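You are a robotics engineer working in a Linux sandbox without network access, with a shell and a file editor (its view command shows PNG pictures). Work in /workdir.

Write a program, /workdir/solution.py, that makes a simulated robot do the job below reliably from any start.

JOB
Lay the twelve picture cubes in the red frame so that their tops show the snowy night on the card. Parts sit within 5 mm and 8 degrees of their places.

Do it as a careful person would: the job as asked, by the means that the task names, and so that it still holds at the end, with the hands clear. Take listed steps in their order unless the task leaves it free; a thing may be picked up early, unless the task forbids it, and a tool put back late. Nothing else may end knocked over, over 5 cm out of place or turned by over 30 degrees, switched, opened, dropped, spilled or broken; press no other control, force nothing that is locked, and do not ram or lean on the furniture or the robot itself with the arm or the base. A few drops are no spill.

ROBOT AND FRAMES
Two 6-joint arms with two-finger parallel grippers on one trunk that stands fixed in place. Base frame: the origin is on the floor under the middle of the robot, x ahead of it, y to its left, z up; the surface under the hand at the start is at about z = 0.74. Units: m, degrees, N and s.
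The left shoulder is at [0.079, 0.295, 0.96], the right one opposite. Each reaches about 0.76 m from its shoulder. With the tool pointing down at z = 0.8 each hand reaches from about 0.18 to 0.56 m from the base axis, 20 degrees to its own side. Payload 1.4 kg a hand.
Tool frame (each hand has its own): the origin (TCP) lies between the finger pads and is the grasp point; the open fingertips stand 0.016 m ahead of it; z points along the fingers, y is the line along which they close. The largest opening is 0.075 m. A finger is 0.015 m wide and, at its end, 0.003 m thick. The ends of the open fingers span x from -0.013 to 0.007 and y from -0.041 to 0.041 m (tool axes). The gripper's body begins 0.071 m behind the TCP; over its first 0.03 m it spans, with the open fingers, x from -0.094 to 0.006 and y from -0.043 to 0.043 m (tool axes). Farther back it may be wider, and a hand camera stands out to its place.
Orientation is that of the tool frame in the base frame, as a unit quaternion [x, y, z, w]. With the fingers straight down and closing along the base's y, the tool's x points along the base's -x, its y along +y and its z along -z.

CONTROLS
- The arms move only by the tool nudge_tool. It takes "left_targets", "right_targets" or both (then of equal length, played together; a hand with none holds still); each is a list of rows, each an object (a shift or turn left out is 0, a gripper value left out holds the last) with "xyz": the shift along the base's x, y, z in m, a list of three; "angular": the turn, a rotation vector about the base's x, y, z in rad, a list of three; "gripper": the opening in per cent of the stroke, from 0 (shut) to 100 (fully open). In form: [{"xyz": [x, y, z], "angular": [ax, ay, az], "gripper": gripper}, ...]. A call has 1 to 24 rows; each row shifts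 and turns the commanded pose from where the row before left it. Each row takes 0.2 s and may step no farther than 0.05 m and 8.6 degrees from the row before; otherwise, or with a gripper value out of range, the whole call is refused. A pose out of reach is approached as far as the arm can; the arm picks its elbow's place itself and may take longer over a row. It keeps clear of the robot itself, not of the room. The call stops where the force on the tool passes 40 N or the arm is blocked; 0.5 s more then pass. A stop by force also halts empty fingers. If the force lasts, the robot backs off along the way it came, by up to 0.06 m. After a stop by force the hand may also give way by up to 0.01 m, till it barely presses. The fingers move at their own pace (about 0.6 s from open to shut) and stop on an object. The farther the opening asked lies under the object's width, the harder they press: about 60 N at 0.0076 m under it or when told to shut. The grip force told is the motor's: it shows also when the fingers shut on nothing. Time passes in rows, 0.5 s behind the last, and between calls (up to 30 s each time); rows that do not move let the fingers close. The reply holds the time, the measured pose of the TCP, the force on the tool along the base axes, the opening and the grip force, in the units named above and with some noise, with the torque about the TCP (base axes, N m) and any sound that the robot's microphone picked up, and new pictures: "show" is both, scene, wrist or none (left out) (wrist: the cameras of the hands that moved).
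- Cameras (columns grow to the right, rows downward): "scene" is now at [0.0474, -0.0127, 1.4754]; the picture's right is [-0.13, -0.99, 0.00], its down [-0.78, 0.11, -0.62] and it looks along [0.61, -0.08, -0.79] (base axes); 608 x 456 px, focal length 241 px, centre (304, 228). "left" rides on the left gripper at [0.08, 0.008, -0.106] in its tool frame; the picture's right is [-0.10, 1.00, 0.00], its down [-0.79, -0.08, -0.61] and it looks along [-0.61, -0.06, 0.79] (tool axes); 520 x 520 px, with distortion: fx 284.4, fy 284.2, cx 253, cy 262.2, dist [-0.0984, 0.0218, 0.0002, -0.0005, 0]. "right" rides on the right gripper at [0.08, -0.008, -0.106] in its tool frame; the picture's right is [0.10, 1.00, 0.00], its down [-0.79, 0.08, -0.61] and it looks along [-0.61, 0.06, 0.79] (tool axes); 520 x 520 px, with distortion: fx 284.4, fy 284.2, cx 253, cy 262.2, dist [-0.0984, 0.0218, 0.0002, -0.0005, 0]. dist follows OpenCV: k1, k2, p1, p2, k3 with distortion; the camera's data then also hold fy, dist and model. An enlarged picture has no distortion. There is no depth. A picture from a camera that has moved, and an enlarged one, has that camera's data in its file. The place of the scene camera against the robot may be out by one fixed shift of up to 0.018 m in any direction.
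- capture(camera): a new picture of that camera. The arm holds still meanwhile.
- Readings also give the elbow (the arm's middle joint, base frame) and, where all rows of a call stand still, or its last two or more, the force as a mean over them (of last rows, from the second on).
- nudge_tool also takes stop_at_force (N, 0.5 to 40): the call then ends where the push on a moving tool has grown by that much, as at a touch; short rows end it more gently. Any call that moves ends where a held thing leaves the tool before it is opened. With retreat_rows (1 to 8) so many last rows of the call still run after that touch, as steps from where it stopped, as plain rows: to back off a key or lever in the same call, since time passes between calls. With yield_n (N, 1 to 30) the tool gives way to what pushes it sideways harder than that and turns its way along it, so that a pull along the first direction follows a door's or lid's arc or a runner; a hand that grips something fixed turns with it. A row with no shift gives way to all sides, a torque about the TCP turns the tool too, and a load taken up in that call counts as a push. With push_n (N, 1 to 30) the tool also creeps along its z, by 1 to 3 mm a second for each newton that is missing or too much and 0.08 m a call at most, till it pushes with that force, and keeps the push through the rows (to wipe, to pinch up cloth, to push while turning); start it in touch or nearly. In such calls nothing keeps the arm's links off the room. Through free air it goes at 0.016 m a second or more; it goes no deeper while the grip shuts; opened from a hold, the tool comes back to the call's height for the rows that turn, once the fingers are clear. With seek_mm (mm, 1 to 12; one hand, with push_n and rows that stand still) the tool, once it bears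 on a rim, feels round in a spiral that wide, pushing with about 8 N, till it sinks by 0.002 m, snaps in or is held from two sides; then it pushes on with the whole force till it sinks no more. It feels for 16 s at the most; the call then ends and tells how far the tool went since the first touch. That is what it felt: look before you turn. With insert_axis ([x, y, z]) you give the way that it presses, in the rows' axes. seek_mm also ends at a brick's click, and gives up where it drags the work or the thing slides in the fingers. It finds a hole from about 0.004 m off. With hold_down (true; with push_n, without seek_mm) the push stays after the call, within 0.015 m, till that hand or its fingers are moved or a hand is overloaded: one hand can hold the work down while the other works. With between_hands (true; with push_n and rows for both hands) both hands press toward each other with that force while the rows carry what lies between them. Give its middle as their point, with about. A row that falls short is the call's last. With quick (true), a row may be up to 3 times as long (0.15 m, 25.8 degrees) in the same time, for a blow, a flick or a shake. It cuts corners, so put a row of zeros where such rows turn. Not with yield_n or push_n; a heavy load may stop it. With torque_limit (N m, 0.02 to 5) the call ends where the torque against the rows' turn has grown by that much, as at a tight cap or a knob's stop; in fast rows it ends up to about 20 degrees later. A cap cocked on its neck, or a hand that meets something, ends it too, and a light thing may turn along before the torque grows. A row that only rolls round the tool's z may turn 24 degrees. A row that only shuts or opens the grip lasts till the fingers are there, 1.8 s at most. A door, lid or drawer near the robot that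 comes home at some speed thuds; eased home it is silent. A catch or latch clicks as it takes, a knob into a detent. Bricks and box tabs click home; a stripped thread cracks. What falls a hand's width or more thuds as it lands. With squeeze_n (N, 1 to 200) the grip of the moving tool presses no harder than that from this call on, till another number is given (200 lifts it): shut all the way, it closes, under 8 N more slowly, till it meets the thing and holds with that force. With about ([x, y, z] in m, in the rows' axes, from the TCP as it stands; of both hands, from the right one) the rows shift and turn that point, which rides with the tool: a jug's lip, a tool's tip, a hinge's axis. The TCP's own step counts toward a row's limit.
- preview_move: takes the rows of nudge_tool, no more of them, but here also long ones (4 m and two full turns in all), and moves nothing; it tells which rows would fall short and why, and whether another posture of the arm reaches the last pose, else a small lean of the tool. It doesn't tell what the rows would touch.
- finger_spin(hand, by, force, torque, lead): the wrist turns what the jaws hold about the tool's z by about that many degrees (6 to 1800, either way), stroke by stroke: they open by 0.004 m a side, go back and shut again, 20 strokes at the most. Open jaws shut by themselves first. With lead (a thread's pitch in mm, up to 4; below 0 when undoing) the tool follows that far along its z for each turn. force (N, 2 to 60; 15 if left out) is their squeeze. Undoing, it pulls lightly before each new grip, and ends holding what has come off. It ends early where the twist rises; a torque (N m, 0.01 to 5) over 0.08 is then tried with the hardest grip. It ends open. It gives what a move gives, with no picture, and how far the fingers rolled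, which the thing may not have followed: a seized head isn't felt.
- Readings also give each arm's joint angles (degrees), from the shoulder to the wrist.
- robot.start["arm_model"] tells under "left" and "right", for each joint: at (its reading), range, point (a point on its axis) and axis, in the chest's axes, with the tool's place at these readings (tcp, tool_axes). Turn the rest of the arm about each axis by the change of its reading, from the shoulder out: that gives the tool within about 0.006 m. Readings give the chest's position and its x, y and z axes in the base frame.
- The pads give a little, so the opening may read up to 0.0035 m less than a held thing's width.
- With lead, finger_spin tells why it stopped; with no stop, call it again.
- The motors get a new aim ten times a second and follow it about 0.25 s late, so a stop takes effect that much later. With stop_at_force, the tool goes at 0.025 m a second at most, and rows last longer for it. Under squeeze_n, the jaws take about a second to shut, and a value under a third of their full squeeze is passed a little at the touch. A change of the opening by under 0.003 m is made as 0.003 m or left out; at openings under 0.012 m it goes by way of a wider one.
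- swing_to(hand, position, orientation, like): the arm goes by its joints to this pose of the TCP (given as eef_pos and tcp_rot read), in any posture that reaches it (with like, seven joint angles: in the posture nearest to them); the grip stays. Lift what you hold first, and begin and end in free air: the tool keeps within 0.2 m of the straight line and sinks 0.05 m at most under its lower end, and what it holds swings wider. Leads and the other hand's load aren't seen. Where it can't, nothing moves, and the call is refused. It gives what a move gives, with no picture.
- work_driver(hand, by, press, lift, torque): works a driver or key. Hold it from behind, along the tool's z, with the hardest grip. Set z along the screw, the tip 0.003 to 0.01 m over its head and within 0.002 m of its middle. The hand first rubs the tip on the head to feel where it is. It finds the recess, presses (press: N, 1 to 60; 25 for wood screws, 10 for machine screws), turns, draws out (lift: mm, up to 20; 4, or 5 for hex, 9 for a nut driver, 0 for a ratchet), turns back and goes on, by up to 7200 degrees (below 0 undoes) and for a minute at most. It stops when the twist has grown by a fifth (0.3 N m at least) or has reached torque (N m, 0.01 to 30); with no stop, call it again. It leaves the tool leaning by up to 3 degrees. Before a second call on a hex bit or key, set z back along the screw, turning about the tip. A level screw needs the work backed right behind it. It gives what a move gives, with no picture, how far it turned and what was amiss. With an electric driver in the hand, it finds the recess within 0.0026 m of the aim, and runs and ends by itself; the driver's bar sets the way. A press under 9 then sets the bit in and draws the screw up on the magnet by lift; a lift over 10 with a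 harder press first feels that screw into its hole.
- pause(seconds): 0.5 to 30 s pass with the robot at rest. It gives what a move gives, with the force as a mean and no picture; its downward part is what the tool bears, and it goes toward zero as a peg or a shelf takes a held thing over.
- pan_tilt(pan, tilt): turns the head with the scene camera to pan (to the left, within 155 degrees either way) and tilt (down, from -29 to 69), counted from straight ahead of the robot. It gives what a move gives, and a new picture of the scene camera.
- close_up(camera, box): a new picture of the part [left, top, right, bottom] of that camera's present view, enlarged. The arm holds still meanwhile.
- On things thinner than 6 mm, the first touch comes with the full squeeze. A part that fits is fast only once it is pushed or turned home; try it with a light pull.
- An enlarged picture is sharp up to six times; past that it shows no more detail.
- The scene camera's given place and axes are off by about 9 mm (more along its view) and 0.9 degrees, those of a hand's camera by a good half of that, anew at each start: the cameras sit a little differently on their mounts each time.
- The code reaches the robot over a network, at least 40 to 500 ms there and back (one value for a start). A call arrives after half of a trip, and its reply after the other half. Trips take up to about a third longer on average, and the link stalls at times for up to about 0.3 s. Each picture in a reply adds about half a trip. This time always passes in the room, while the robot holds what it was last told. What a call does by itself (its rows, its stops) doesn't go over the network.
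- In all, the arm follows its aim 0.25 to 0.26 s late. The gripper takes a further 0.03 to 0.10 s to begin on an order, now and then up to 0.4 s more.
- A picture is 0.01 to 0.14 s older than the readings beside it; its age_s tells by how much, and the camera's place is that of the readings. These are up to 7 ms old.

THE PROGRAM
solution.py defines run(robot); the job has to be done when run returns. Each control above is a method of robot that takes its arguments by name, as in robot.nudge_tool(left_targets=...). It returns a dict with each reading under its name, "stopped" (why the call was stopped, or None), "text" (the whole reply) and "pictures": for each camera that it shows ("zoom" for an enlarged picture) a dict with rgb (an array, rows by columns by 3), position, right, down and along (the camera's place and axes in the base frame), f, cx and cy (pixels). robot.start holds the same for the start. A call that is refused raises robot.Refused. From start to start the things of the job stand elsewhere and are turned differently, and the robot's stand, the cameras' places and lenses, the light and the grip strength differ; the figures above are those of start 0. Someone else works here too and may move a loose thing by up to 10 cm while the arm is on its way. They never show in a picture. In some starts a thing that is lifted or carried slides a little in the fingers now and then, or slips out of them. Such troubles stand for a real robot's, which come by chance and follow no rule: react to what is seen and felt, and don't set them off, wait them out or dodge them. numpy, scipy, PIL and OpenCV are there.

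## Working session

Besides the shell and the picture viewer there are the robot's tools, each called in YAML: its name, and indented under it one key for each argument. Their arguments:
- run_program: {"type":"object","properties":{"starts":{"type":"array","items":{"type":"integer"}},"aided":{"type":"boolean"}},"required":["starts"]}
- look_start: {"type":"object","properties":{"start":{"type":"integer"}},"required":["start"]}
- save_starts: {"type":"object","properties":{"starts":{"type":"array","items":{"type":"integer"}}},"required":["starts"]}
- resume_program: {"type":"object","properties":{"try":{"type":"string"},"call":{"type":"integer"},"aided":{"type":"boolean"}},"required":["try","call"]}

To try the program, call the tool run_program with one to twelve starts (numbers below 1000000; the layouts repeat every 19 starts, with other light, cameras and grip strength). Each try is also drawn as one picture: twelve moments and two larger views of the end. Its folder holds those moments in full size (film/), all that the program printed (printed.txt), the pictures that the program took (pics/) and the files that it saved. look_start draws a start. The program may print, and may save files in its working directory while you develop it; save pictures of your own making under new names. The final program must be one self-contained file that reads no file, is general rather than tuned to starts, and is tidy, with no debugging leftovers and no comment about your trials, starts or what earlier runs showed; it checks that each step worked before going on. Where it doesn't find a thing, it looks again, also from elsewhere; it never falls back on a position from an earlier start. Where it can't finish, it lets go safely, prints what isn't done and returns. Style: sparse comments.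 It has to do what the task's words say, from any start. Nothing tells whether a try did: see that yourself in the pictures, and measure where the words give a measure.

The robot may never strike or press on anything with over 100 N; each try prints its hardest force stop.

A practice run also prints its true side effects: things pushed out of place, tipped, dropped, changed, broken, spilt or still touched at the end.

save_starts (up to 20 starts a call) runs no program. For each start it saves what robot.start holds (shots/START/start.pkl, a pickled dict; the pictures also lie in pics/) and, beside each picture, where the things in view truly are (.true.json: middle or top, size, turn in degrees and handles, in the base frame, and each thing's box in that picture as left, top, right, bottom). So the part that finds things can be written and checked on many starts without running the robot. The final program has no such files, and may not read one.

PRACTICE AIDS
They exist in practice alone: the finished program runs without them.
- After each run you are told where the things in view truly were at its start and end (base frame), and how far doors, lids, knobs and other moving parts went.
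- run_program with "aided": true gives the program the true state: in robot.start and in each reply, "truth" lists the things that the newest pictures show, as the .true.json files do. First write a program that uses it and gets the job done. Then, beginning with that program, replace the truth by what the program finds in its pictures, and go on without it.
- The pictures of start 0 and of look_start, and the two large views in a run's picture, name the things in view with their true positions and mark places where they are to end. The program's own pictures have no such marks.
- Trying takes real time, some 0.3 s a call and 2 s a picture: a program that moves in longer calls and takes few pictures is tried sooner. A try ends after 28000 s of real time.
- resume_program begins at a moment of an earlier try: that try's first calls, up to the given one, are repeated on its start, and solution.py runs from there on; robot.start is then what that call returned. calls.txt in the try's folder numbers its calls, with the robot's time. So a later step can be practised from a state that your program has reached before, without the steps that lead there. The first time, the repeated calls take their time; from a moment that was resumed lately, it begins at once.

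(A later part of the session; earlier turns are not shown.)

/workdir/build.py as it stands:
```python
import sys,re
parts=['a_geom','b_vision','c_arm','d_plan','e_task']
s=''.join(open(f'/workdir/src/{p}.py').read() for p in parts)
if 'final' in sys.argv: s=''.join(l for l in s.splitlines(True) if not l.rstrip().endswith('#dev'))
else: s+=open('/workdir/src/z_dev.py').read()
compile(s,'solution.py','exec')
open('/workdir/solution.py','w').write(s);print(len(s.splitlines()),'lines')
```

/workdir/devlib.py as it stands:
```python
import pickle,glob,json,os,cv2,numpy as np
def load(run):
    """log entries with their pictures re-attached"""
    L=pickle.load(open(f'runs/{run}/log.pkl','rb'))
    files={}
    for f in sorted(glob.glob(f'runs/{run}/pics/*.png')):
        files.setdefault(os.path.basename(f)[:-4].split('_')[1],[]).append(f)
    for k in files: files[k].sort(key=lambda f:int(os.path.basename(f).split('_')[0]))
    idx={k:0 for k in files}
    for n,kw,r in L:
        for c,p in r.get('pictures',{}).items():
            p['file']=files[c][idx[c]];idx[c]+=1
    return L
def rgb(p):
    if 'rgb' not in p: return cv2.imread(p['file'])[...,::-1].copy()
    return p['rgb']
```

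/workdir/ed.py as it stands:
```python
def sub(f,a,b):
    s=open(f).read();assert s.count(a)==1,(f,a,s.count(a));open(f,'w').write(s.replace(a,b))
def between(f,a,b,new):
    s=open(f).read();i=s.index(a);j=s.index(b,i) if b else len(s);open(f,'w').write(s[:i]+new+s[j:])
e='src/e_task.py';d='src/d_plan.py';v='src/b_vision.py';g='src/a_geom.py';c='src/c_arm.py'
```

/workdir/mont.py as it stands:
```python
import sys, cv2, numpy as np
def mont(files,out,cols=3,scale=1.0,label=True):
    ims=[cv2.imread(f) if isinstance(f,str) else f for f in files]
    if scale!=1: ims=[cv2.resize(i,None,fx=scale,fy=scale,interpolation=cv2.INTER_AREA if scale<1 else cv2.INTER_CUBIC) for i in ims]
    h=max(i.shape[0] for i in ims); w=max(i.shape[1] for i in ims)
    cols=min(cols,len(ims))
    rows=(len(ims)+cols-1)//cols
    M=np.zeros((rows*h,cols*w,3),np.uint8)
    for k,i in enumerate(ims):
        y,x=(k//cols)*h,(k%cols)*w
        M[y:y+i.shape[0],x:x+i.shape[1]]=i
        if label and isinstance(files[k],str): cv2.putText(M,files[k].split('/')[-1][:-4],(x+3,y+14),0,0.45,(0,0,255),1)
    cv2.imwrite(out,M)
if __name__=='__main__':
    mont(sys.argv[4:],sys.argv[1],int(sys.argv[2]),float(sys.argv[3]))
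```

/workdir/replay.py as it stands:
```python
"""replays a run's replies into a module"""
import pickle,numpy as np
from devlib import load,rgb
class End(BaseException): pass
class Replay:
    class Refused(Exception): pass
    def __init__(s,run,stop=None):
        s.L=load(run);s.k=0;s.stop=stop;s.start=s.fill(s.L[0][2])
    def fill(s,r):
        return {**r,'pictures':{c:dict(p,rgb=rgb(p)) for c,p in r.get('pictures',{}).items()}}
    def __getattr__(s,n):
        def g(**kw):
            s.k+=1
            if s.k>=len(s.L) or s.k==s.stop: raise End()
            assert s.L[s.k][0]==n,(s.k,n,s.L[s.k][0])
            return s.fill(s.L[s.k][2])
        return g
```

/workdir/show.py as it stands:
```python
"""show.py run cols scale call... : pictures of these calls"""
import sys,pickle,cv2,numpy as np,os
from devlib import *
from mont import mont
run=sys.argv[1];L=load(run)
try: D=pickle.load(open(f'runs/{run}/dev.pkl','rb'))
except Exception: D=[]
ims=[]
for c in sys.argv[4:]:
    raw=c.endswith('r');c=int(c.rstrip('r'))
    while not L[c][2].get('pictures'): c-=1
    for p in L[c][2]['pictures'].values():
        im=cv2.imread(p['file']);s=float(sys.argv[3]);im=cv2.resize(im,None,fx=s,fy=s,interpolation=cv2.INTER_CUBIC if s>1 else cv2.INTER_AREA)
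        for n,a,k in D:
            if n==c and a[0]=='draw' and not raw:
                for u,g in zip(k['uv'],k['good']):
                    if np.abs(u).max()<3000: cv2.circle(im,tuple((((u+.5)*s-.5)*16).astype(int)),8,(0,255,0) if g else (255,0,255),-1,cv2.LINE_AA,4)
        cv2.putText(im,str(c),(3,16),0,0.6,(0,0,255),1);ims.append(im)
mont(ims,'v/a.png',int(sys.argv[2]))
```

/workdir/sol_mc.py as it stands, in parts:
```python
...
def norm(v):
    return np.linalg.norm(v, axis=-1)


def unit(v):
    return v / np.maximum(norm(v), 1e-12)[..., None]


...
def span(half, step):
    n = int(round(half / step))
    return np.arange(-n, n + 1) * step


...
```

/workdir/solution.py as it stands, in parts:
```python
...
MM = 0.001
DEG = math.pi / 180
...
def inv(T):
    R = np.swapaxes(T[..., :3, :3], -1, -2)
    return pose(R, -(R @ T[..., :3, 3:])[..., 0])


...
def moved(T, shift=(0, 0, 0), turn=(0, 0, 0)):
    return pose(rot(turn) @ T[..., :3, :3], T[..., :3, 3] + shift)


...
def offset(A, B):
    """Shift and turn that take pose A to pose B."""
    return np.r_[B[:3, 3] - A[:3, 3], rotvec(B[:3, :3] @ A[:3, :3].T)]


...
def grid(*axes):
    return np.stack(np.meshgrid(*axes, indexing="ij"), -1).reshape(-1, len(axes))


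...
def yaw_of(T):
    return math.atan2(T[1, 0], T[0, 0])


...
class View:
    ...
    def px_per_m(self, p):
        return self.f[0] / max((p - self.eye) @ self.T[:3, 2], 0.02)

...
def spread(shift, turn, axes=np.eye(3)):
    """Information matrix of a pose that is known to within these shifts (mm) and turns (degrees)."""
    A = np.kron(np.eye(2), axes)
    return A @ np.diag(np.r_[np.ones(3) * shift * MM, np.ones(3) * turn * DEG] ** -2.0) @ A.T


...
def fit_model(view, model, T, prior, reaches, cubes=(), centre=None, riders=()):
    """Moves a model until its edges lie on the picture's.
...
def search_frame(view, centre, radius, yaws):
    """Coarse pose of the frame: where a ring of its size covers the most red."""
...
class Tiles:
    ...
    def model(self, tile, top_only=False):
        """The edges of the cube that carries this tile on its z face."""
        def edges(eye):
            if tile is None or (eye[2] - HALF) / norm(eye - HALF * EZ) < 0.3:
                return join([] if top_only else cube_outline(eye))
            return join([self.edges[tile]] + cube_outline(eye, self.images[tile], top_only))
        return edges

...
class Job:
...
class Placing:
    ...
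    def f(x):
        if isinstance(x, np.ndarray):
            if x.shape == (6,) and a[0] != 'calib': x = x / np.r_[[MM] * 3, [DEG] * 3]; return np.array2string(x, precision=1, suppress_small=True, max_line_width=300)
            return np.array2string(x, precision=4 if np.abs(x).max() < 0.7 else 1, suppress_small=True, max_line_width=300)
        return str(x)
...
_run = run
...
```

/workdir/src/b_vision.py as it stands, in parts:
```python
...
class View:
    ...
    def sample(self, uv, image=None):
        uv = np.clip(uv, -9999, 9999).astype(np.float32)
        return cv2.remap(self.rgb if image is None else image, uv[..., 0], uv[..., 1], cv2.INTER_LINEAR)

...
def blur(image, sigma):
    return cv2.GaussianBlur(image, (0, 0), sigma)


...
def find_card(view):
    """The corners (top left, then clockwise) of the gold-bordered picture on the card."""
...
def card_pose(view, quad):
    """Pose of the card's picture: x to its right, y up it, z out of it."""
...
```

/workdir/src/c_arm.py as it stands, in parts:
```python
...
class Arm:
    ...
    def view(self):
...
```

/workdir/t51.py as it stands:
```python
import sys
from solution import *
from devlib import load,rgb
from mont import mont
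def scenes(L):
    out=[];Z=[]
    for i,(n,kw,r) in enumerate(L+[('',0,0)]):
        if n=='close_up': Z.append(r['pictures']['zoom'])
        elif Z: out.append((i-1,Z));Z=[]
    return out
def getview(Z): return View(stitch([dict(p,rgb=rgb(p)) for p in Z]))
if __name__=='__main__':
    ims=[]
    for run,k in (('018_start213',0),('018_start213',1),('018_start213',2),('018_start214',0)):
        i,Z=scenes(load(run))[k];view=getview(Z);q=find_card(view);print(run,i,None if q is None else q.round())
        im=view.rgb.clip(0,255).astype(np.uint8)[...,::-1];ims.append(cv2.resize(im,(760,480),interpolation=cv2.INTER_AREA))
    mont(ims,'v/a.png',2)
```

View /workdir/v/a.png

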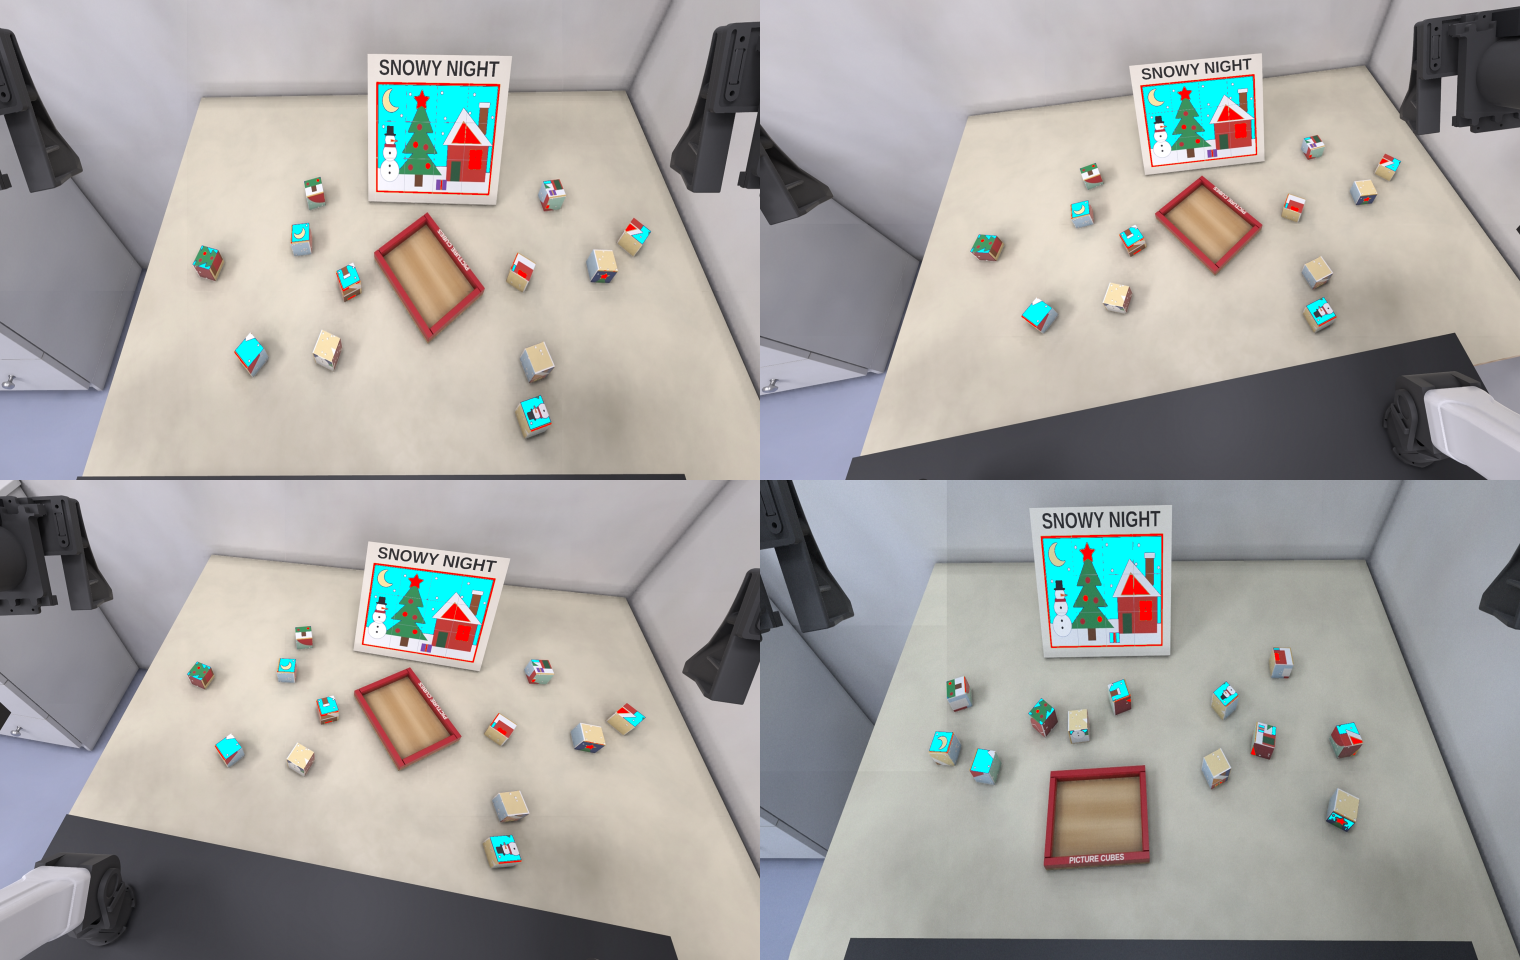

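```bash
cd /workdir && cat > t52.py <<'E'
from t51 import *
ims=[]
for run,k in (('018_start213',0),('018_start213',1),('018_start213',2),('018_start214',0)):
    i,Z=scenes(load(run))[k];view=getview(Z)
    c = blur(view.rgb, 0.8); s = c.sum(-1) + 30
    night = ((c[..., 2] - np.maximum(c[..., 0], c[..., 1])) / s > 0.13).astype(np.uint8)
    gold = (np.minimum(c[..., 0], 1.15 * c[..., 1]) - c[..., 2]) / s
    n, labels, stats, _ = cv2.connectedComponentsWithStats(cv2.morphologyEx(night, cv2.MORPH_CLOSE, np.ones((7, 7))))
    b=1 + stats[1:, cv2.CC_STAT_AREA].argmax(); x,y,w,h,_=stats[b]
    sky = labels == b
    n, labels, stats, _ = cv2.connectedComponentsWithStats((gold > 0.17).astype(np.uint8))
    near = np.setdiff1d(labels[cv2.dilate(sky.astype(np.uint8), np.ones((9, 9))) > 0], [0])
    border = near[np.argmax(stats[near, cv2.CC_STAT_WIDTH] * stats[near, cv2.CC_STAT_HEIGHT])]
    hull = cv2.convexHull(np.argwhere(labels == border)[:, ::-1].astype(np.float32))[:, 0]
    quad = np.array([hull[np.argmax(hull @ d)] for d in ((-1, -1), (1, -1), (1, 1), (-1, 1))], float)
    print(run,k,quad.tolist(),np.percentile(gold[labels==border],[10,50,90]))
    im=view.rgb.clip(0,255).astype(np.uint8)[...,::-1].copy()
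    ims.append(cv2.resize(im[y-30:y+300,x-40:x+430],None,fx=1.5,fy=1.5))
    im[gold>0.17]=(0,0,255); im[labels==border]=(0,255,0)
    ims.append(cv2.resize(im[y-30:y+300,x-40:x+430],None,fx=1.5,fy=1.5))
    for reach in (7, 3):
        lines = []
        for a, b in zip(quad, np.roll(quad, -1, 0)):
            out = unit(np.array([b[1] - a[1], a[0] - b[0]]))
            base = a + np.linspace(0.04, 0.96, 80)[:, None] * (b - a)
            steps = span(reach, 0.25)
            blue = view.sample(base[:, None] + steps[:, None] * out, c[..., 2] - c[..., 0] * 0.5)
            golden = view.sample(base[:, None] + (steps[2:-2] - 2)[:, None] * out, gold) > 0.1
            rise = (blue[:, 4:] - blue[:, :-4]) * golden
            points = (base + steps[2:-2][rise.argmax(1)][:, None] * out)[rise.max(1) > 6]
            print('   ',reach,norm(b-a),len(points),np.median(rise.max(1)))
            if len(points)<5: break
            vx, vy, x, y = cv2.fitLine(points.astype(np.float32), cv2.DIST_WELSCH, 0.7, 0.01, 0.01)[:, 0]
            lines.append(np.cross([x, y, 1], [x + vx, y + vy, 1]).astype(float))
        if len(lines)<4: break
        meets = np.cross(np.roll(lines, 1, 0), lines)
        quad = meets[:, :2] / meets[:, 2:]
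mont([ims[i] for i in (0,1,2,3,6,7)],'v/a.png',2)
E
python3 t52.py
```

```text
018_start213 0 [[1152.0, 378.0], [1529.0, 202.0], [1495.0, 466.0], [1152.0, 459.0]] [0.18405257 0.22471343 0.25309694]
    7 416.0588900624526 0 0.0
018_start213 1 [[1307.0, 261.0], [1576.0, 234.0], [1585.0, 487.0], [1421.0, 505.0]] [0.18422844 0.22491956 0.25437617]
    7 270.3516228913746 80 44.116776
    7 253.16002844051033 80 39.867058
    7 164.98484778912274 80 37.832203
    7 269.3176563094221 10 0.0
    3 263.75367101263896 80 44.039913
    3 255.81018844005388 80 39.83387
    3 171.99707848094104 80 38.02955
    3 268.48110127149425 8 0.0
018_start213 2 [[1192.0, 262.0], [1579.0, 309.0], [1511.0, 571.0], [1155.0, 516.0]] [0.18658432 0.23005457 0.25937578]
    7 389.84355836668635 80 45.344093
    7 270.6806236138819 80 42.213844
    7 360.22354170709053 80 39.886364
    7 256.6807355451515 80 44.312363
    3 393.456157348619 80 45.290833
    3 274.86579618206997 80 42.2904
    3 361.8246171884829 80 39.626682
    3 260.76051854555385 80 44.452187
018_start214 0 [[952.0, 134.0], [1230.0, 129.0], [1229.0, 396.0], [1061.0, 399.0]] [0.19365758 0.22501826 0.25439407]
    7 278.044960393099 80 40.385136
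    7 267.00187265260894 80 40.134003
    7 168.02678357928536 80 38.07219
    7 286.54144551879403 4 0.0
```

View /workdir/v/a.png

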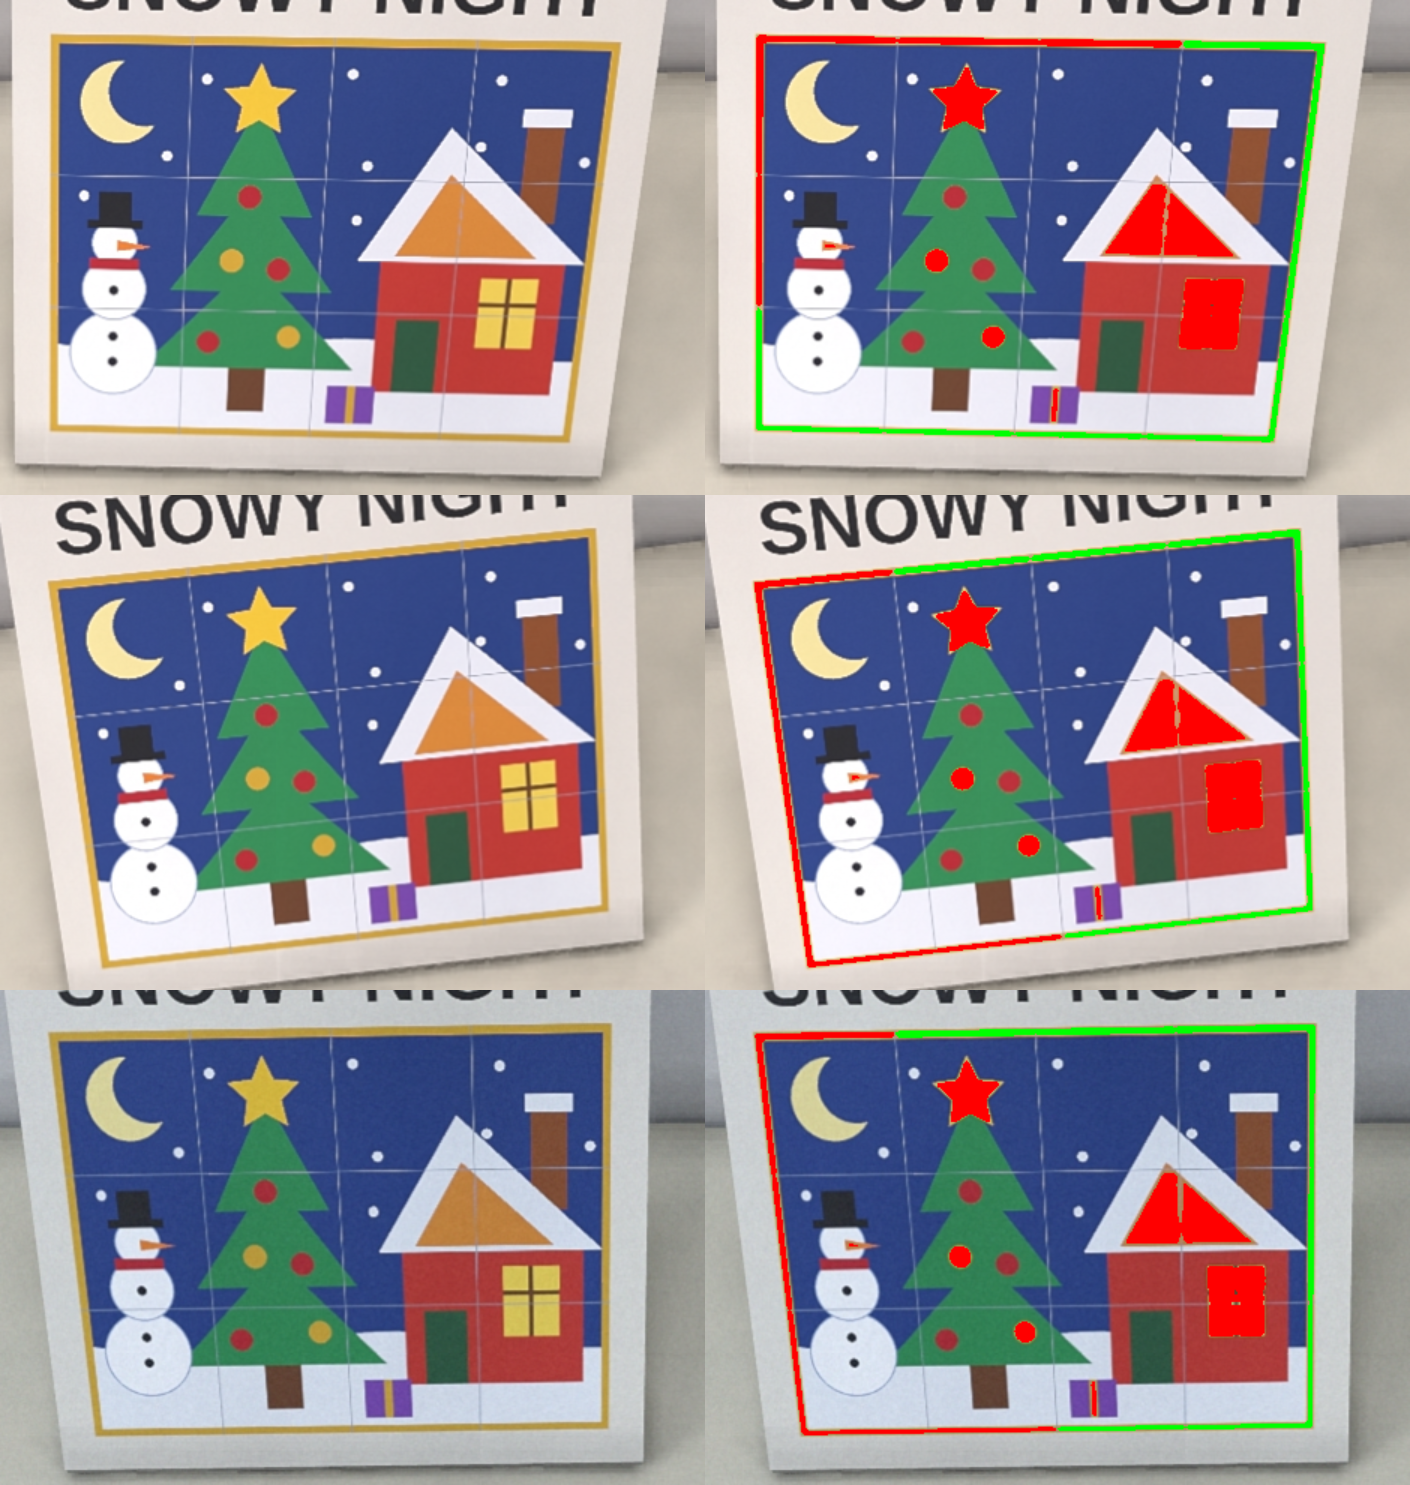

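```bash
cd /workdir && kill 5961; python3 - <<'E'
from ed import *
sub(v,'''    n, labels, stats, _ = cv2.connectedComponentsWithStats((gold > 0.17).astype(np.uint8))
''','''    # The card's thin grid lines cross the border, so the gaps are closed.
    gilt = cv2.morphologyEx((gold > 0.16).astype(np.uint8), cv2.MORPH_CLOSE, np.ones((5, 5)))
    n, labels, stats, _ = cv2.connectedComponentsWithStats(gilt)
''')
E
python3 build.py; cat > t53.py <<'E'
from t51 import *
import glob,os
from multiprocessing import Pool
def one(run):
    out=[]
    try: S=scenes(load(run))
    except Exception as e: return [(run,'err',str(e)[:40])]
    for k,(i,Z) in enumerate(S[:3]):
        if len(Z)<4: continue
        try: view=getview(Z)
        except Exception as e: continue
        q=find_card(view)
        if q is None: out.append((run,k,None)); continue
        c = blur(view.rgb, 0.8); s = c.sum(-1) + 30
        gold = (np.minimum(c[..., 0], 1.15 * c[..., 1]) - c[..., 2]) / s
        night=(c[..., 2] - np.maximum(c[..., 0], c[..., 1])) / s
        lv=[];mg=[];ni=[]
        for a,b in zip(q,np.roll(q,-1,0)):
            o = unit(np.array([b[1] - a[1], a[0] - b[0]]))
            base = a + np.linspace(0.04, 0.96, 80)[:, None] * (b - a)
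            g=view.sample(base[:,None]+np.arange(0,8,.5)[:,None]*o,gold)
            lv.append(np.median(g.max(1))); mg.append(np.median(view.sample(base+11*o,gold))); ni.append(np.median(view.sample(base-4*o,night)))
        T=card_pose(view,q)
        out.append((run,k,round(min(lv),3),round(max(mg),3),round(ni[0],3),np.round(T[:3,3],3).tolist()))
    return out
if __name__=='__main__':
    runs=sorted(os.path.basename(p) for p in glob.glob('runs/0*_start*'))
    print(len(runs))
    with Pool(2) as P:
        for o in P.imap(one,runs):
            for x in o: print(*x,flush=True)
E
timeout 560 python3 t53.py > v/card.txt; wc -l v/card.txt; grep -E "None|err" v/card.txt; awk 'NF>5{print $3}' v/card.txt | sort -n | sed -n '1,3p;$p'; awk 'NF>5{print $4}' v/card.txt | sort -n | tail -3;  awk 'NF>5{print $5}' v/card.txt | sort -n | sed -n '1,3p;$p'
```

```text
1951 lines
229 v/card.txt
002_start1 err [Errno 2] No such file or directory: 'ru
003_start0 err [Errno 2] No such file or directory: 'ru
[Errno
[Errno
0.097
0.155
0.052
2]
2]
-0.297
-0.296
-0.296
No
```

```bash
cd /workdir && grep -v err v/card.txt | sort -k3,3n | head -12; grep -v err v/card.txt | sort -k3,3n | tail -3;  grep -v err v/card.txt | sort -k5,5n | sed -n '1,3p'; grep -v err v/card.txt | awk '{print $5}' | sort -n | tail -3; tail -5 v/card.txt
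```

```text
90
018_start214 0 0.097 -0.007 -0.251 [0.729, 0.083, 0.87]
015_start209 2 0.102 -0.0 -0.225 [0.776, -0.03, 0.831]
018_start214 1 0.102 -0.007 -0.241 [0.726, 0.083, 0.867]
018_start214 2 0.102 -0.007 -0.241 [0.726, 0.083, 0.867]
015_start209 1 0.103 -0.0 -0.225 [0.776, -0.03, 0.831]
015_start209 0 0.105 -0.001 -0.227 [0.776, -0.03, 0.831]
006_start2 0 0.108 0.001 -0.22 [0.732, -0.085, 0.817]
006_start2 1 0.109 0.001 -0.224 [0.732, -0.085, 0.817]
006_start2 2 0.109 0.001 -0.219 [0.732, -0.085, 0.817]
008_start2 1 0.109 0.001 -0.219 [0.732, -0.085, 0.817]
014_start2 0 0.109 0.001 -0.226 [0.732, -0.085, 0.817]
011_start15 0 0.155 0.052 -0.288 [0.752, 0.003, 0.836]
012_start15 0 0.155 0.052 -0.287 [0.752, 0.003, 0.836]
012_start15 2 0.155 0.052 -0.287 [0.752, 0.003, 0.836]
013_start13 2 0.143 0.041 -0.297 [0.711, -0.102, 0.846]
009_start102 0 0.148 0.039 -0.296 [0.717, -0.139, 0.853]
012_start13 1 0.145 0.041 -0.296 [0.711, -0.102, 0.846]
-0.219
-0.219

018_start218 1 0.127 0.015 -0.256 [0.775, 0.04, 0.856]
018_start218 2 0.128 0.016 -0.256 [0.775, 0.04, 0.856]
018_start226 0 0.125 0.006 -0.248 [0.767, -0.042, 0.839]
018_start226 1 0.122 0.006 -0.246 [0.767, -0.042, 0.839]
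018_start226 2 0.124 0.006 -0.25 [0.767, -0.042, 0.839]
```

```bash
cd /workdir && sed -i 's/base\[:,None\]+np.arange(0,8,.5)/base[:,None]-np.arange(0,8,.5)/; s/base+11\*o/base+5*o/; s/base-4\*o/base-12*o/; s/S\[:3\]/S[:1]/' t53.py && timeout 560 python3 t53.py > v/card.txt; grep -c None v/card.txt; grep -v err v/card.txt | sort -k3,3n | sed -n '1,3p;$p'; echo;  grep -v err v/card.txt | sort -k4,4n | sed -n '1p;$p'; echo; grep -v err v/card.txt | sort -k5,5n | sed -n '1,3p;$p'; python3 show.py 018_start215 2 1 212 212r; grep -n "frame is not" -B8 -A8 runs/018_start215/printed.txt | cut -c1-200
```

```text
0
90
015_start209 0 0.217 -0.001 0.223 [0.776, -0.03, 0.831]
009_start106 0 0.218 0.01 0.215 [0.8, 0.078, 0.84]
018_start216 0 0.262 0.026 0.211 [0.702, -0.109, 0.836]

018_start214 0 0.229 -0.007 0.23 [0.729, 0.083, 0.87]
012_start15 0 0.258 0.052 0.198 [0.752, 0.003, 0.836]

90
009_start96 0 0.246 0.045 0.188 [0.843, -0.11, 0.838]
009_start107 0 0.24 0.047 0.197 [0.806, 0.05, 0.837]
018_start215 0 0.246 0.018 0.237 [0.727, -0.231, 0.84]
1-All twelve cubes lie in the frame and show the card.
2:troubles: [(212, 'the frame is not where it was')] cpu 34
```

View /workdir/v/a.png

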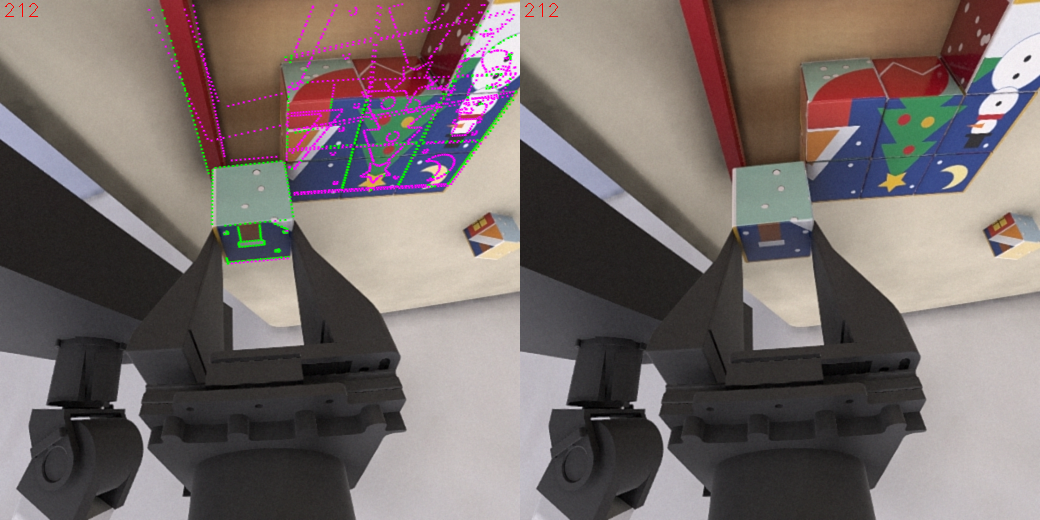

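```bash
cd /workdir && grep -n "def find_frame" -A42 src/e_task.py; grep -n "def observe" -A45 src/e_task.py; ls runs/018_start215; grep -n "^ *21[0-9] \|^ *20[0-9] " runs/018_start215/log.txt | cut -c1-220 | head -60
```

```text
200:    def find_frame(self, view, guess, prior, radius, cubes=(), reach=4 * MM):
201-        """Fits the frame, with the cubes in it, near the guess; failing that, within the radius."""
202-        seated = [c for c in self.table.cubes if c.seated]
203-        riders = [(inv(self.table.frame) @ c.T, self.tiles.model(c.tile, top_only=True), spread(1, 1.5))
204-                  for c in seated]
205-        px = max(reach * view.px_per_m(guess[:3, 3]), 4)
206-        reaches = px, 0.55 * px, 2.5, 2
207-        fit = fit_model(view, frame_edges, guess, prior, reaches, cubes, riders=riders)
208-        if fit.support < 0.55 and radius:
209-            start = search_frame(view, guess[:2, 3], radius, yaw_of(guess) + span(40, 4) * DEG)
210-            other = fit_model(view, frame_edges, start, spread(12, 3), (1.6 * px, *reaches), cubes, riders=riders)
211-            fit = max(fit, other, key=lambda f: f.support)
212-        log('frame', round(fit.support, 2), offset(guess, fit.T))  #dev
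213-        if fit.support < 0.35:
214-            raise Trouble("the frame is not where it was")
215-        for cube, X in zip(seated, fit.riders):
216-            cube.T = self.table.frame @ X
217-        return fit
218-
219-    # ------------------------------------------------------------ calibrating the arms on the frame
220-
221-    def viewpoints(self, arm, count):
222-        for distances, pitches in (((0.22, 0.28), (-20, 0, 15, 28)), ((0.22, 0.28, 0.34), (0, 15, 28, 36)),
223-                                   ((0.28, 0.34, 0.42), (15, 28, 36, 42))):
224-            q = self.table.outlooks(arm, self.table.frame[:3, 3], distances, pitches)
225-            if len(q) >= 2 * count:
226-                break
227-        if len(q) < 3:
228-            raise Trouble(f"the {arm.name} hand can't get a view of the frame")
229-        q = q[far_apart(q * (2, 1, 1, 1, 1, 0.6), count, norm(q - q.mean(0)).argmin())]
230-        return q[np.argsort(q[:, 5])]
231-
232-    def calibrate(self):
233-        """Finds each arm's joint offsets and its camera's mount from views of the frame and of the fingers."""
234-        sights, tips = [], []
235-        first, mounts = self.table.frame, [arm.mount for arm in self.arms]
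236-
237-        def settle(x):
238-            for arm, mount, y in zip(self.arms, mounts, x[3:].reshape(2, 12)):
239-                arm.bias, arm.mount = y[:6], moved(mount, y[6:9], y[9:])
240-            return moved(first, (x[0], x[1], 0), x[2] * EZ)
241-
242-        def misfit(x):
611:    def observe(self, first=False):
612-        arm = self.arm
613-        if not self.job.check_hold(arm):
614-            raise Trouble("the cube can't be made out in the fingers")
615-        if norm(offset(self.held, arm.held)[3:]) > 15 * DEG:
616-            raise Trouble("the cube has turned in the fingers")
617-        prior, radius, reach = (spread(5, 1.5), 0.13, 7 * MM) if first else (spread((3, 3, 1.5), 0.6), 0, 4 * MM)
618-        self.F = self.job.find_frame(arm.view(), self.F, prior, radius, [arm.T @ arm.held], reach).T
619-        self.table.move_frame(flat_poses([*self.F[:2, 3], yaw_of(self.F)], TABLE))
620-        self.error = offset(self.packed, inv(self.F) @ arm.T @ arm.held)
621-        self.lateral, self.bottom = self.away * self.error[:2], self.error[2] + FLOOR
622-        log('  at', self.lateral * 1000, round(self.bottom * 1000, 1), np.degrees(self.error[3:]))  #dev
623-
624-    def go(self, lateral, bottom):
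625-        log('  go', lateral * np.ones(2) * 1000, round(bottom * 1000, 1))  #dev
626-        self.arm.line(self.tool(lateral, bottom), 0.008, look=True, touching=bottom < FLOOR + EDGE)
627-        self.observe()
628-
629-    def steer(self, lateral, bottom, under, over, tries=4):
630-        """Moves, and corrects until the cube is level, at the height and at most so far under or over the aim."""
631-        for attempt in range(tries):
632-            self.go(lateral, bottom)
633-            miss = self.lateral - lateral
634-            if ((miss > -under).all() and (miss < over).all() and abs(self.bottom - bottom) < 2 * MM
635-                    and np.abs(self.error[3:]).max() < (1.4 + 0.3 * attempt) * DEG):
636-                return
637-
638-    def protrusion(self):
639-        """How far the cubes on the filled side stand out into this cell."""
640-        out = np.zeros(2)
641-        for other in self.table.cubes:
642-            if other.seated:
643-                P = (apply(inv(self.table.frame) @ other.T, CORNERS) - self.packed[:3, 3])[:, :2] * self.away
644-                for axis in (0, 1):
645-                    if P[:, axis].mean() < -HALF and abs(P[:, 1 - axis].mean() - HALF / 2) < EDGE:
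646-                        out[axis] = max(out[axis], P[:, axis].max() + HALF)
647-        return out
648-
649-    def release_height(self):
650-        """The lowest the cube's bottom can go with the fingers clear of the other cubes."""
651-        bottoms = FLOOR + np.arange(0.0015, 0.035, 0.0005)
652-        tools = self.table.frame @ inv(self.F) @ np.array([self.tool(0, b) for b in bottoms])
653-        free = self.table.clearance(self.arm, joints(self.arm.side, tools), EDGE + 0.006, self.cube) > 1.4 * MM
654-        return bottoms[np.flatnonzero(~free).max(initial=0)]
655-
656-    def pass_neighbours(self):
calls.txt
dev.pkl
dev.txt
film
film.png
log.pkl
pics
printed.txt
solution.pygrep: runs/018_start215/log.txt: No such file or directory
```

```bash
cd /workdir && grep -n "^ *21[0-9]\|^ *20[5-9]" runs/018_start215/dev.txt | cut -c1-220 | head -60; cat t50.py
```

```text
291:205 sight 3 0.96 0.96 0.74 [-0.5 -6.7 -0.1  1.   0.3  0.3]
292:206 sight 3 0.93 0.9 0.6 [ 0.4 -2.2  0.5  0.3 -0.4  0.1]
293:206 miss [  1.3  -3.  -18.    0.1  -0.7   0.1]
294:207 sight 3 0.93 0.85 0.53 [ 0.7 -0.2 -0.3  0.1 -0.   0.1]
295:207 miss [ 1.3 -1.  -2.3  0.  -0.1  0.2]
296:208 sight 3 0.92 0.86 0.52 [ 0.2  0.5  0.1 -0.   0.1  0.2]
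297:208 miss [0.8 1.2 0.3 0.1 0.1 0.3]
298:210 lifted
299:210 hold 3 0.91 0.81 0.0389 [ 0.0051 -0.0003  0.0273] [-0.2 -0.3 -0.  -0.1  0.2 -0.3]
300:212 hold 3 0.9 0.85 0.0389 [ 0.0054 -0.0004  0.0269] [ 0.3 -0.  -0.4  0.1  0.1 -0.2]
301:212 frame 0.24 [ 0.3  3.9  6.4  0.1 -0.9  0.1]
302:212 TROUBLE the frame is not where it was
303:215 hold 3 0.9 0.8 0.0389 [ 0.0052 -0.0005  0.0273] [-0.2 -0.2  0.4  0.2 -0.2 -0.2]
304:219 sight 3 0.94 0.96 0.75 [-2.2  0.7  3.6  0.6 -0.1 -0.2]
import sys,solution
from replay import *
solution.log=lambda *a,**k:None
r=Replay(sys.argv[1])
try: solution._run(r)
except End: print('end at',r.k)
print(r.k,len(r.L))
```

```bash
cd /workdir && cat replay.py | head -50; grep -n "^def fit_model" -A62 src/b_vision.py
```

```text
"""replays a run's replies into a module"""
import pickle,numpy as np
from devlib import load,rgb
class End(BaseException): pass
class Replay:
    class Refused(Exception): pass
    def __init__(s,run,stop=None):
        s.L=load(run);s.k=0;s.stop=stop;s.start=s.fill(s.L[0][2])
    def fill(s,r):
        return {**r,'pictures':{c:dict(p,rgb=rgb(p)) for c,p in r.get('pictures',{}).items()}}
    def __getattr__(s,n):
        def g(**kw):
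            s.k+=1
            if s.k>=len(s.L) or s.k==s.stop: raise End()
            assert s.L[s.k][0]==n,(s.k,n,s.L[s.k][0])
            return s.fill(s.L[s.k][2])
        return g
167:def fit_model(view, model, T, prior, reaches, cubes=(), centre=None, riders=()):
168-    """Moves a model until its edges lie on the picture's.
169-
170-    Riders are (pose in the model, edges, information): cubes that lie on it and may be a little off.
171-    """
172-    centre = T if centre is None else centre
173-    poses = [r[0] for r in riders]
174-    n = 6 + 3 * len(riders)
175-    flat = [0, 1, 5]
176-    support, info = 0.0, np.zeros((6, 6))
177-    for reach in reaches:
178-        local = [model(apply(inv(T), view.eye))] + [r[1](apply(inv(T @ X), view.eye)) for r, X in zip(riders, poses)]
179-        owner = np.concatenate([np.full(len(rows), k) for k, rows in enumerate(local)])
180-
181-        def placed():
182-            return np.vstack([place_edges(T @ X, rows) for X, rows in zip([np.eye(4)] + poses, local)])
183-
184-        if not len(owner):
185-            break
186-        uv, normal, weight, visible = match_edges(view, placed(), reach, list(cubes) + [T @ X for X in poses])
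187-        for scale in (0.6 * reach, 0.35 * reach, 0.2 * reach):
188-            P = placed()[:, :3]
189-            r = ((view.project(P) - uv) * normal).sum(1)
190-            J = np.zeros((len(P), n))
191-            J[:, :6] = pose_jacobian(view, P, normal, T[:3, 3])
192-            H, b = np.zeros((n, n)), np.zeros(n)
193-            H[:6, :6], b[:6] = prior, prior @ offset(centre, T)
194-            for k, X in enumerate(poses):
195-                mine, cols = owner == k + 1, slice(6 + 3 * k, 9 + 3 * k)
196-                g = J[mine, :3] @ T[:3, :3]
197-                J[mine, cols] = np.c_[g, np.cross(apply(inv(T), P[mine]) - X[:3, 3], g)][:, flat]
198-                H[cols, cols] = riders[k][2][np.ix_(flat, flat)]
199-                b[cols] = H[cols, cols] @ offset(riders[k][0], X)[flat]
200-            w = 0.35 * weight / (1 + (r / max(scale, 0.5)) ** 2) ** 2
201-            H += J.T @ (w[:, None] * J)
202-            step = -np.linalg.solve(H, b + J.T @ (w * r))
203-            T = moved(T, step[:3], step[3:6])
204-            poses = [moved(X, (d[0], d[1], 0), d[2] * EZ) for X, d in zip(poses, step[6:].reshape(-1, 3))]
205-        support = ((weight > 0) & (np.abs(r) < 1.2)).sum() / max(visible.sum(), 20)
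206-        info = np.linalg.inv(np.linalg.inv(H)[:6, :6]) - prior
207-    if len(owner): log('draw', uv=view.project(placed()[visible, :3]), good=((weight > 0) & (np.abs(r) < 1.2))[visible])  #dev
208-    return Fit(T, support, info, poses)
209-
210-
211-# ---------------------------------------------------------------- the frame
212-
213-def frame_edges(eye):
214-    """The outline of the frame's red walls as seen from the eye."""
215-    parts = []
216-    for axis in (0, 1):
217-        for sign in (-1, 1):
218-            out, along = sign * np.eye(3)[axis], np.eye(3)[1 - axis]
219-            far = eye @ out
220-            if far < INNER[axis]:
221-                inside = INNER[axis], FLOOR + 0.3 * MM
222-            elif far - INNER[axis] < eye[2] - RIM + CHAMFER:
223-                inside = INNER[axis], RIM - CHAMFER
224-            else:
225-                inside = INNER[axis] + CHAMFER, RIM
226-            outside = OUTER[axis], FLOOR if far > OUTER[axis] else RIM
227-            for (d, z), length, way in ((outside, OUTER[1 - axis] - 2 * MM, -out),
228-                                        (inside, INNER[1 - axis] - 5 * MM, out)):
229-                t = np.linspace(-length, length, 45)[:, None]
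```

```bash
cd /workdir && cat > t54.py <<'E'
import sys,solution,time
from solution import *
from replay import *
solution.log=lambda *a,**k:None
r=Replay('018_start215',213)
orig=Job.find_frame
def ff(self,view,guess,prior,radius,cubes=(),reach=4*MM):
    if r.k==212:
        seated = [c for c in self.table.cubes if c.seated]
        riders = [(inv(self.table.frame) @ c.T, self.tiles.model(c.tile, top_only=True), spread(1, 1.5)) for c in seated]
        px = max(reach * view.px_per_m(guess[:3, 3]), 4)
        print('px',px)
        for m in (1,1.6,2.2):
            t=time.time()
            fit=fit_model(view, frame_edges, guess, prior, (m*px,px,0.55*px,2.5,2), cubes, riders=riders)
            print(m,round(fit.support,2),(offset(guess,fit.T)*[1e3,1e3,1e3,57,57,57]).round(1),time.time()-t)
        for d in grid(*[(-8,0,8)]*2):
            fit=fit_model(view, frame_edges, moved(guess,(d[0]*MM,d[1]*MM,0)), prior, (px,0.55*px,2.5,2), cubes, riders=riders,centre=guess)
            print(d,round(fit.support,2),(offset(guess,fit.T)*[1e3,1e3,1e3,57,57,57]).round(1))
        start = search_frame(view, guess[:2, 3], radius, yaw_of(guess) + span(40, 4) * DEG)
        print('search',(offset(guess,start)*[1e3,1e3,1e3,57,57,57]).round(1))
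    return orig(self,view,guess,prior,radius,cubes,reach)
Job.find_frame=ff
try: solution._run(r)
except End: print('end at',r.k)
E
python3 t54.py; grep -n "frame" runs/018_start215/dev.txt | sed -n '1,200p' | awk -F: '$1>280 && $1<345' | cut -c1-120
```

```text
px 11.56105883967429
1 0.41 [-1.9 -3.3  6.6 -0.7  0.4  0.4] 0.09102797508239746
1.6 0.86 [-2.2 -5.   6.7  0.2 -0.5  0.1] 0.0992136001586914
2.2 0.87 [-2.2 -4.9  6.7  0.3 -0.6  0.1] 0.10766172409057617
[-8 -8] 0.68 [-2.7 -5.9  5.9 -0.  -0.3  0.1]
[-8  0] 0.13 [-3.7 -2.  -2.8  0.5 -0.6  0.1]
[-8  8] 0.1 [-2.7  2.6 -4.3 -0.9 -1.7  0.3]
[ 0 -8] 0.87 [-2.2 -4.9  6.8  0.3 -0.6  0.1]
[0 0] 0.24 [ 0.3  3.9  6.4  0.1 -0.9  0.1]
[0 8] 0.23 [ 1.8  9.8  5.8 -0.7 -0.6  0.4]
[ 8 -8] 0.56 [-1.9 -3.6  7.5 -0.   0.6 -1. ]
[8 0] 0.17 [5.9 0.1 0.8 0.  1.3 0.3]
[8 8] 0.2 [ 6.1  9.5  1.6 -0.5 -1.8 -0. ]
search [ 6.  63.   0.   0.   0.  11.9]
end at 213
282:198 frame 0.9 [ 0.3  0.1  0.1  0.1 -0.1 -0. ]
286:199 frame 0.89 [ 0.4  0.7  0.   0.2 -0.1 -0.2]
288:201 frame 0.87 [ 1.1  0.6 -0.1  0.   0.   0. ]
301:212 frame 0.24 [ 0.3  3.9  6.4  0.1 -0.9  0.1]
302:212 TROUBLE the frame is not where it was
305:233 frame 0.91 [-0.5 -2.3 -0.2 -0.1  0.1  0.1]
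324:241 frame 0.8 [-1.5 -0.3  0.1  0.1 -0.1 -0. ]
328:242 frame 0.84 [-0.3 -0.1 -0.   0.   0.   0.1]
332:243 frame 0.83 [-0.5  0.   0.3 -0.  -0.  -0.1]
336:244 frame 0.8 [-0.2 -0.1  0.2 -0.1 -0.  -0.1]
340:245 frame 0.75 [-0.3  0.5  0.1 -0.   0.   0.1]
344:246 frame 0.75 [ 0.1 -0.5 -0.3  0.1  0.  -0.1]
```

```bash
cd /workdir && python3 - <<'E'
from ed import *
sub(e,'''        if fit.support < 0.55 and radius:
            start = search_frame(view, guess[:2, 3], radius, yaw_of(guess) + span(40, 4) * DEG)
            other = fit_model(view, frame_edges, start, spread(12, 3), (1.6 * px, *reaches), cubes, riders=riders)
            fit = max(fit, other, key=lambda f: f.support)
''','''        if fit.support < 0.6:
            other = fit_model(view, frame_edges, guess, prior, (2 * px, *reaches), cubes, riders=riders)
            fit = max(fit, other, key=lambda f: f.support)
        if fit.support < 0.55 and radius:
            start = search_frame(view, guess[:2, 3], radius, yaw_of(guess) + span(40, 4) * DEG)
            other = fit_model(view, frame_edges, start, spread(12, 3), (1.6 * px, *reaches), cubes, riders=riders)
            fit = max(fit, other, key=lambda f: f.support)
''')
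E
python3 build.py && python3 t50.py 018_start216 && python3 tops.py 018 && python3 build.py final && sed -n 1,330p solution.py
```

```text
1954 lines
Not finished: (81, 'capture', 'nudge_tool'). Not in place: row 1 column 2, row 1 column 3, row 1 column 4, row 2 column 1, row 2 column 2, row 2 column 3, row 2 column 4, row 3 column 1, row 3 column 2, row 3 column 3, row 3 column 4.Traceback (most recent call last):
  File "/workdir/solution.py", line 1909, in run
    job.work()
    ~~~~~~~~^^
  File "/workdir/solution.py", line 1739, in work
    self.carry_out(step)
    ~~~~~~~~~~~~~~^^^^^^
  File "/workdir/solution.py", line 1703, in carry_out
    self.set_down(arm, step.to)
    ~~~~~~~~~~~~~^^^^^^^^^^^^^^
  File "/workdir/solution.py", line 1623, in set_down
    self.check_hold(arm)
    ~~~~~~~~~~~~~~~^^^^^
  File "/workdir/solution.py", line 1568, in check_hold
    view, tile = arm.view(), arm.cube.tile
                 ~~~~~~~~^^
  File "/workdir/solution.py", line 836, in view
    self.picture = self.robot.capture(camera=self.name)["pictures"][self.name]
                   ~~~~~~~~~~~~~~~~~~^^^^^^^^^^^^^^^^^^
  File "/workdir/replay.py", line 15, in g
    assert s.L[s.k][0]==n,(s.k,n,s.L[s.k][0])
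           ^^^^^^^^^^^^^^
AssertionError: (81, 'capture', 'nudge_tool')

During handling of the above exception, another exception occurred:

Traceback (most recent call last):
  File "/workdir/t50.py", line 5, in <module>
    try: solution._run(r)
         ~~~~~~~~~~~~~^^^
  File "/workdir/solution.py", line 1918, in run
    job.leave(arm)
    ~~~~~~~~~^^^^^
  File "/workdir/solution.py", line 1755, in leave
    self.withdraw(arm)
    ~~~~~~~~~~~~~^^^^^
  File "/workdir/solution.py", line 1711, in withdraw
    self.put_away(arm)
    ~~~~~~~~~~~~~^^^^^
  File "/workdir/solution.py", line 1646, in put_away
    self.set_down(arm, tools[cost.argmin()])
    ~~~~~~~~~~~~~^^^^^^^^^^^^^^^^^^^^^^^^^^^
  File "/workdir/solution.py", line 1623, in set_down
    self.check_hold(arm)
    ~~~~~~~~~~~~~~~^^^^^
  File "/workdir/solution.py", line 1568, in check_hold
    view, tile = arm.view(), arm.cube.tile
                 ~~~~~~~~^^
  File "/workdir/solution.py", line 836, in view
    self.picture = self.robot.capture(camera=self.name)["pictures"][self.name]
                   ~~~~~~~~~~~~~~~~~~^^^^^^^^^^^^^^^^^^
  File "/workdir/replay.py", line 15, in g
    assert s.L[s.k][0]==n,(s.k,n,s.L[s.k][0])
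           ^^^^^^^^^^^^^^
AssertionError: (84, 'capture', 'nudge_tool')
```

View /workdir/v/a.png

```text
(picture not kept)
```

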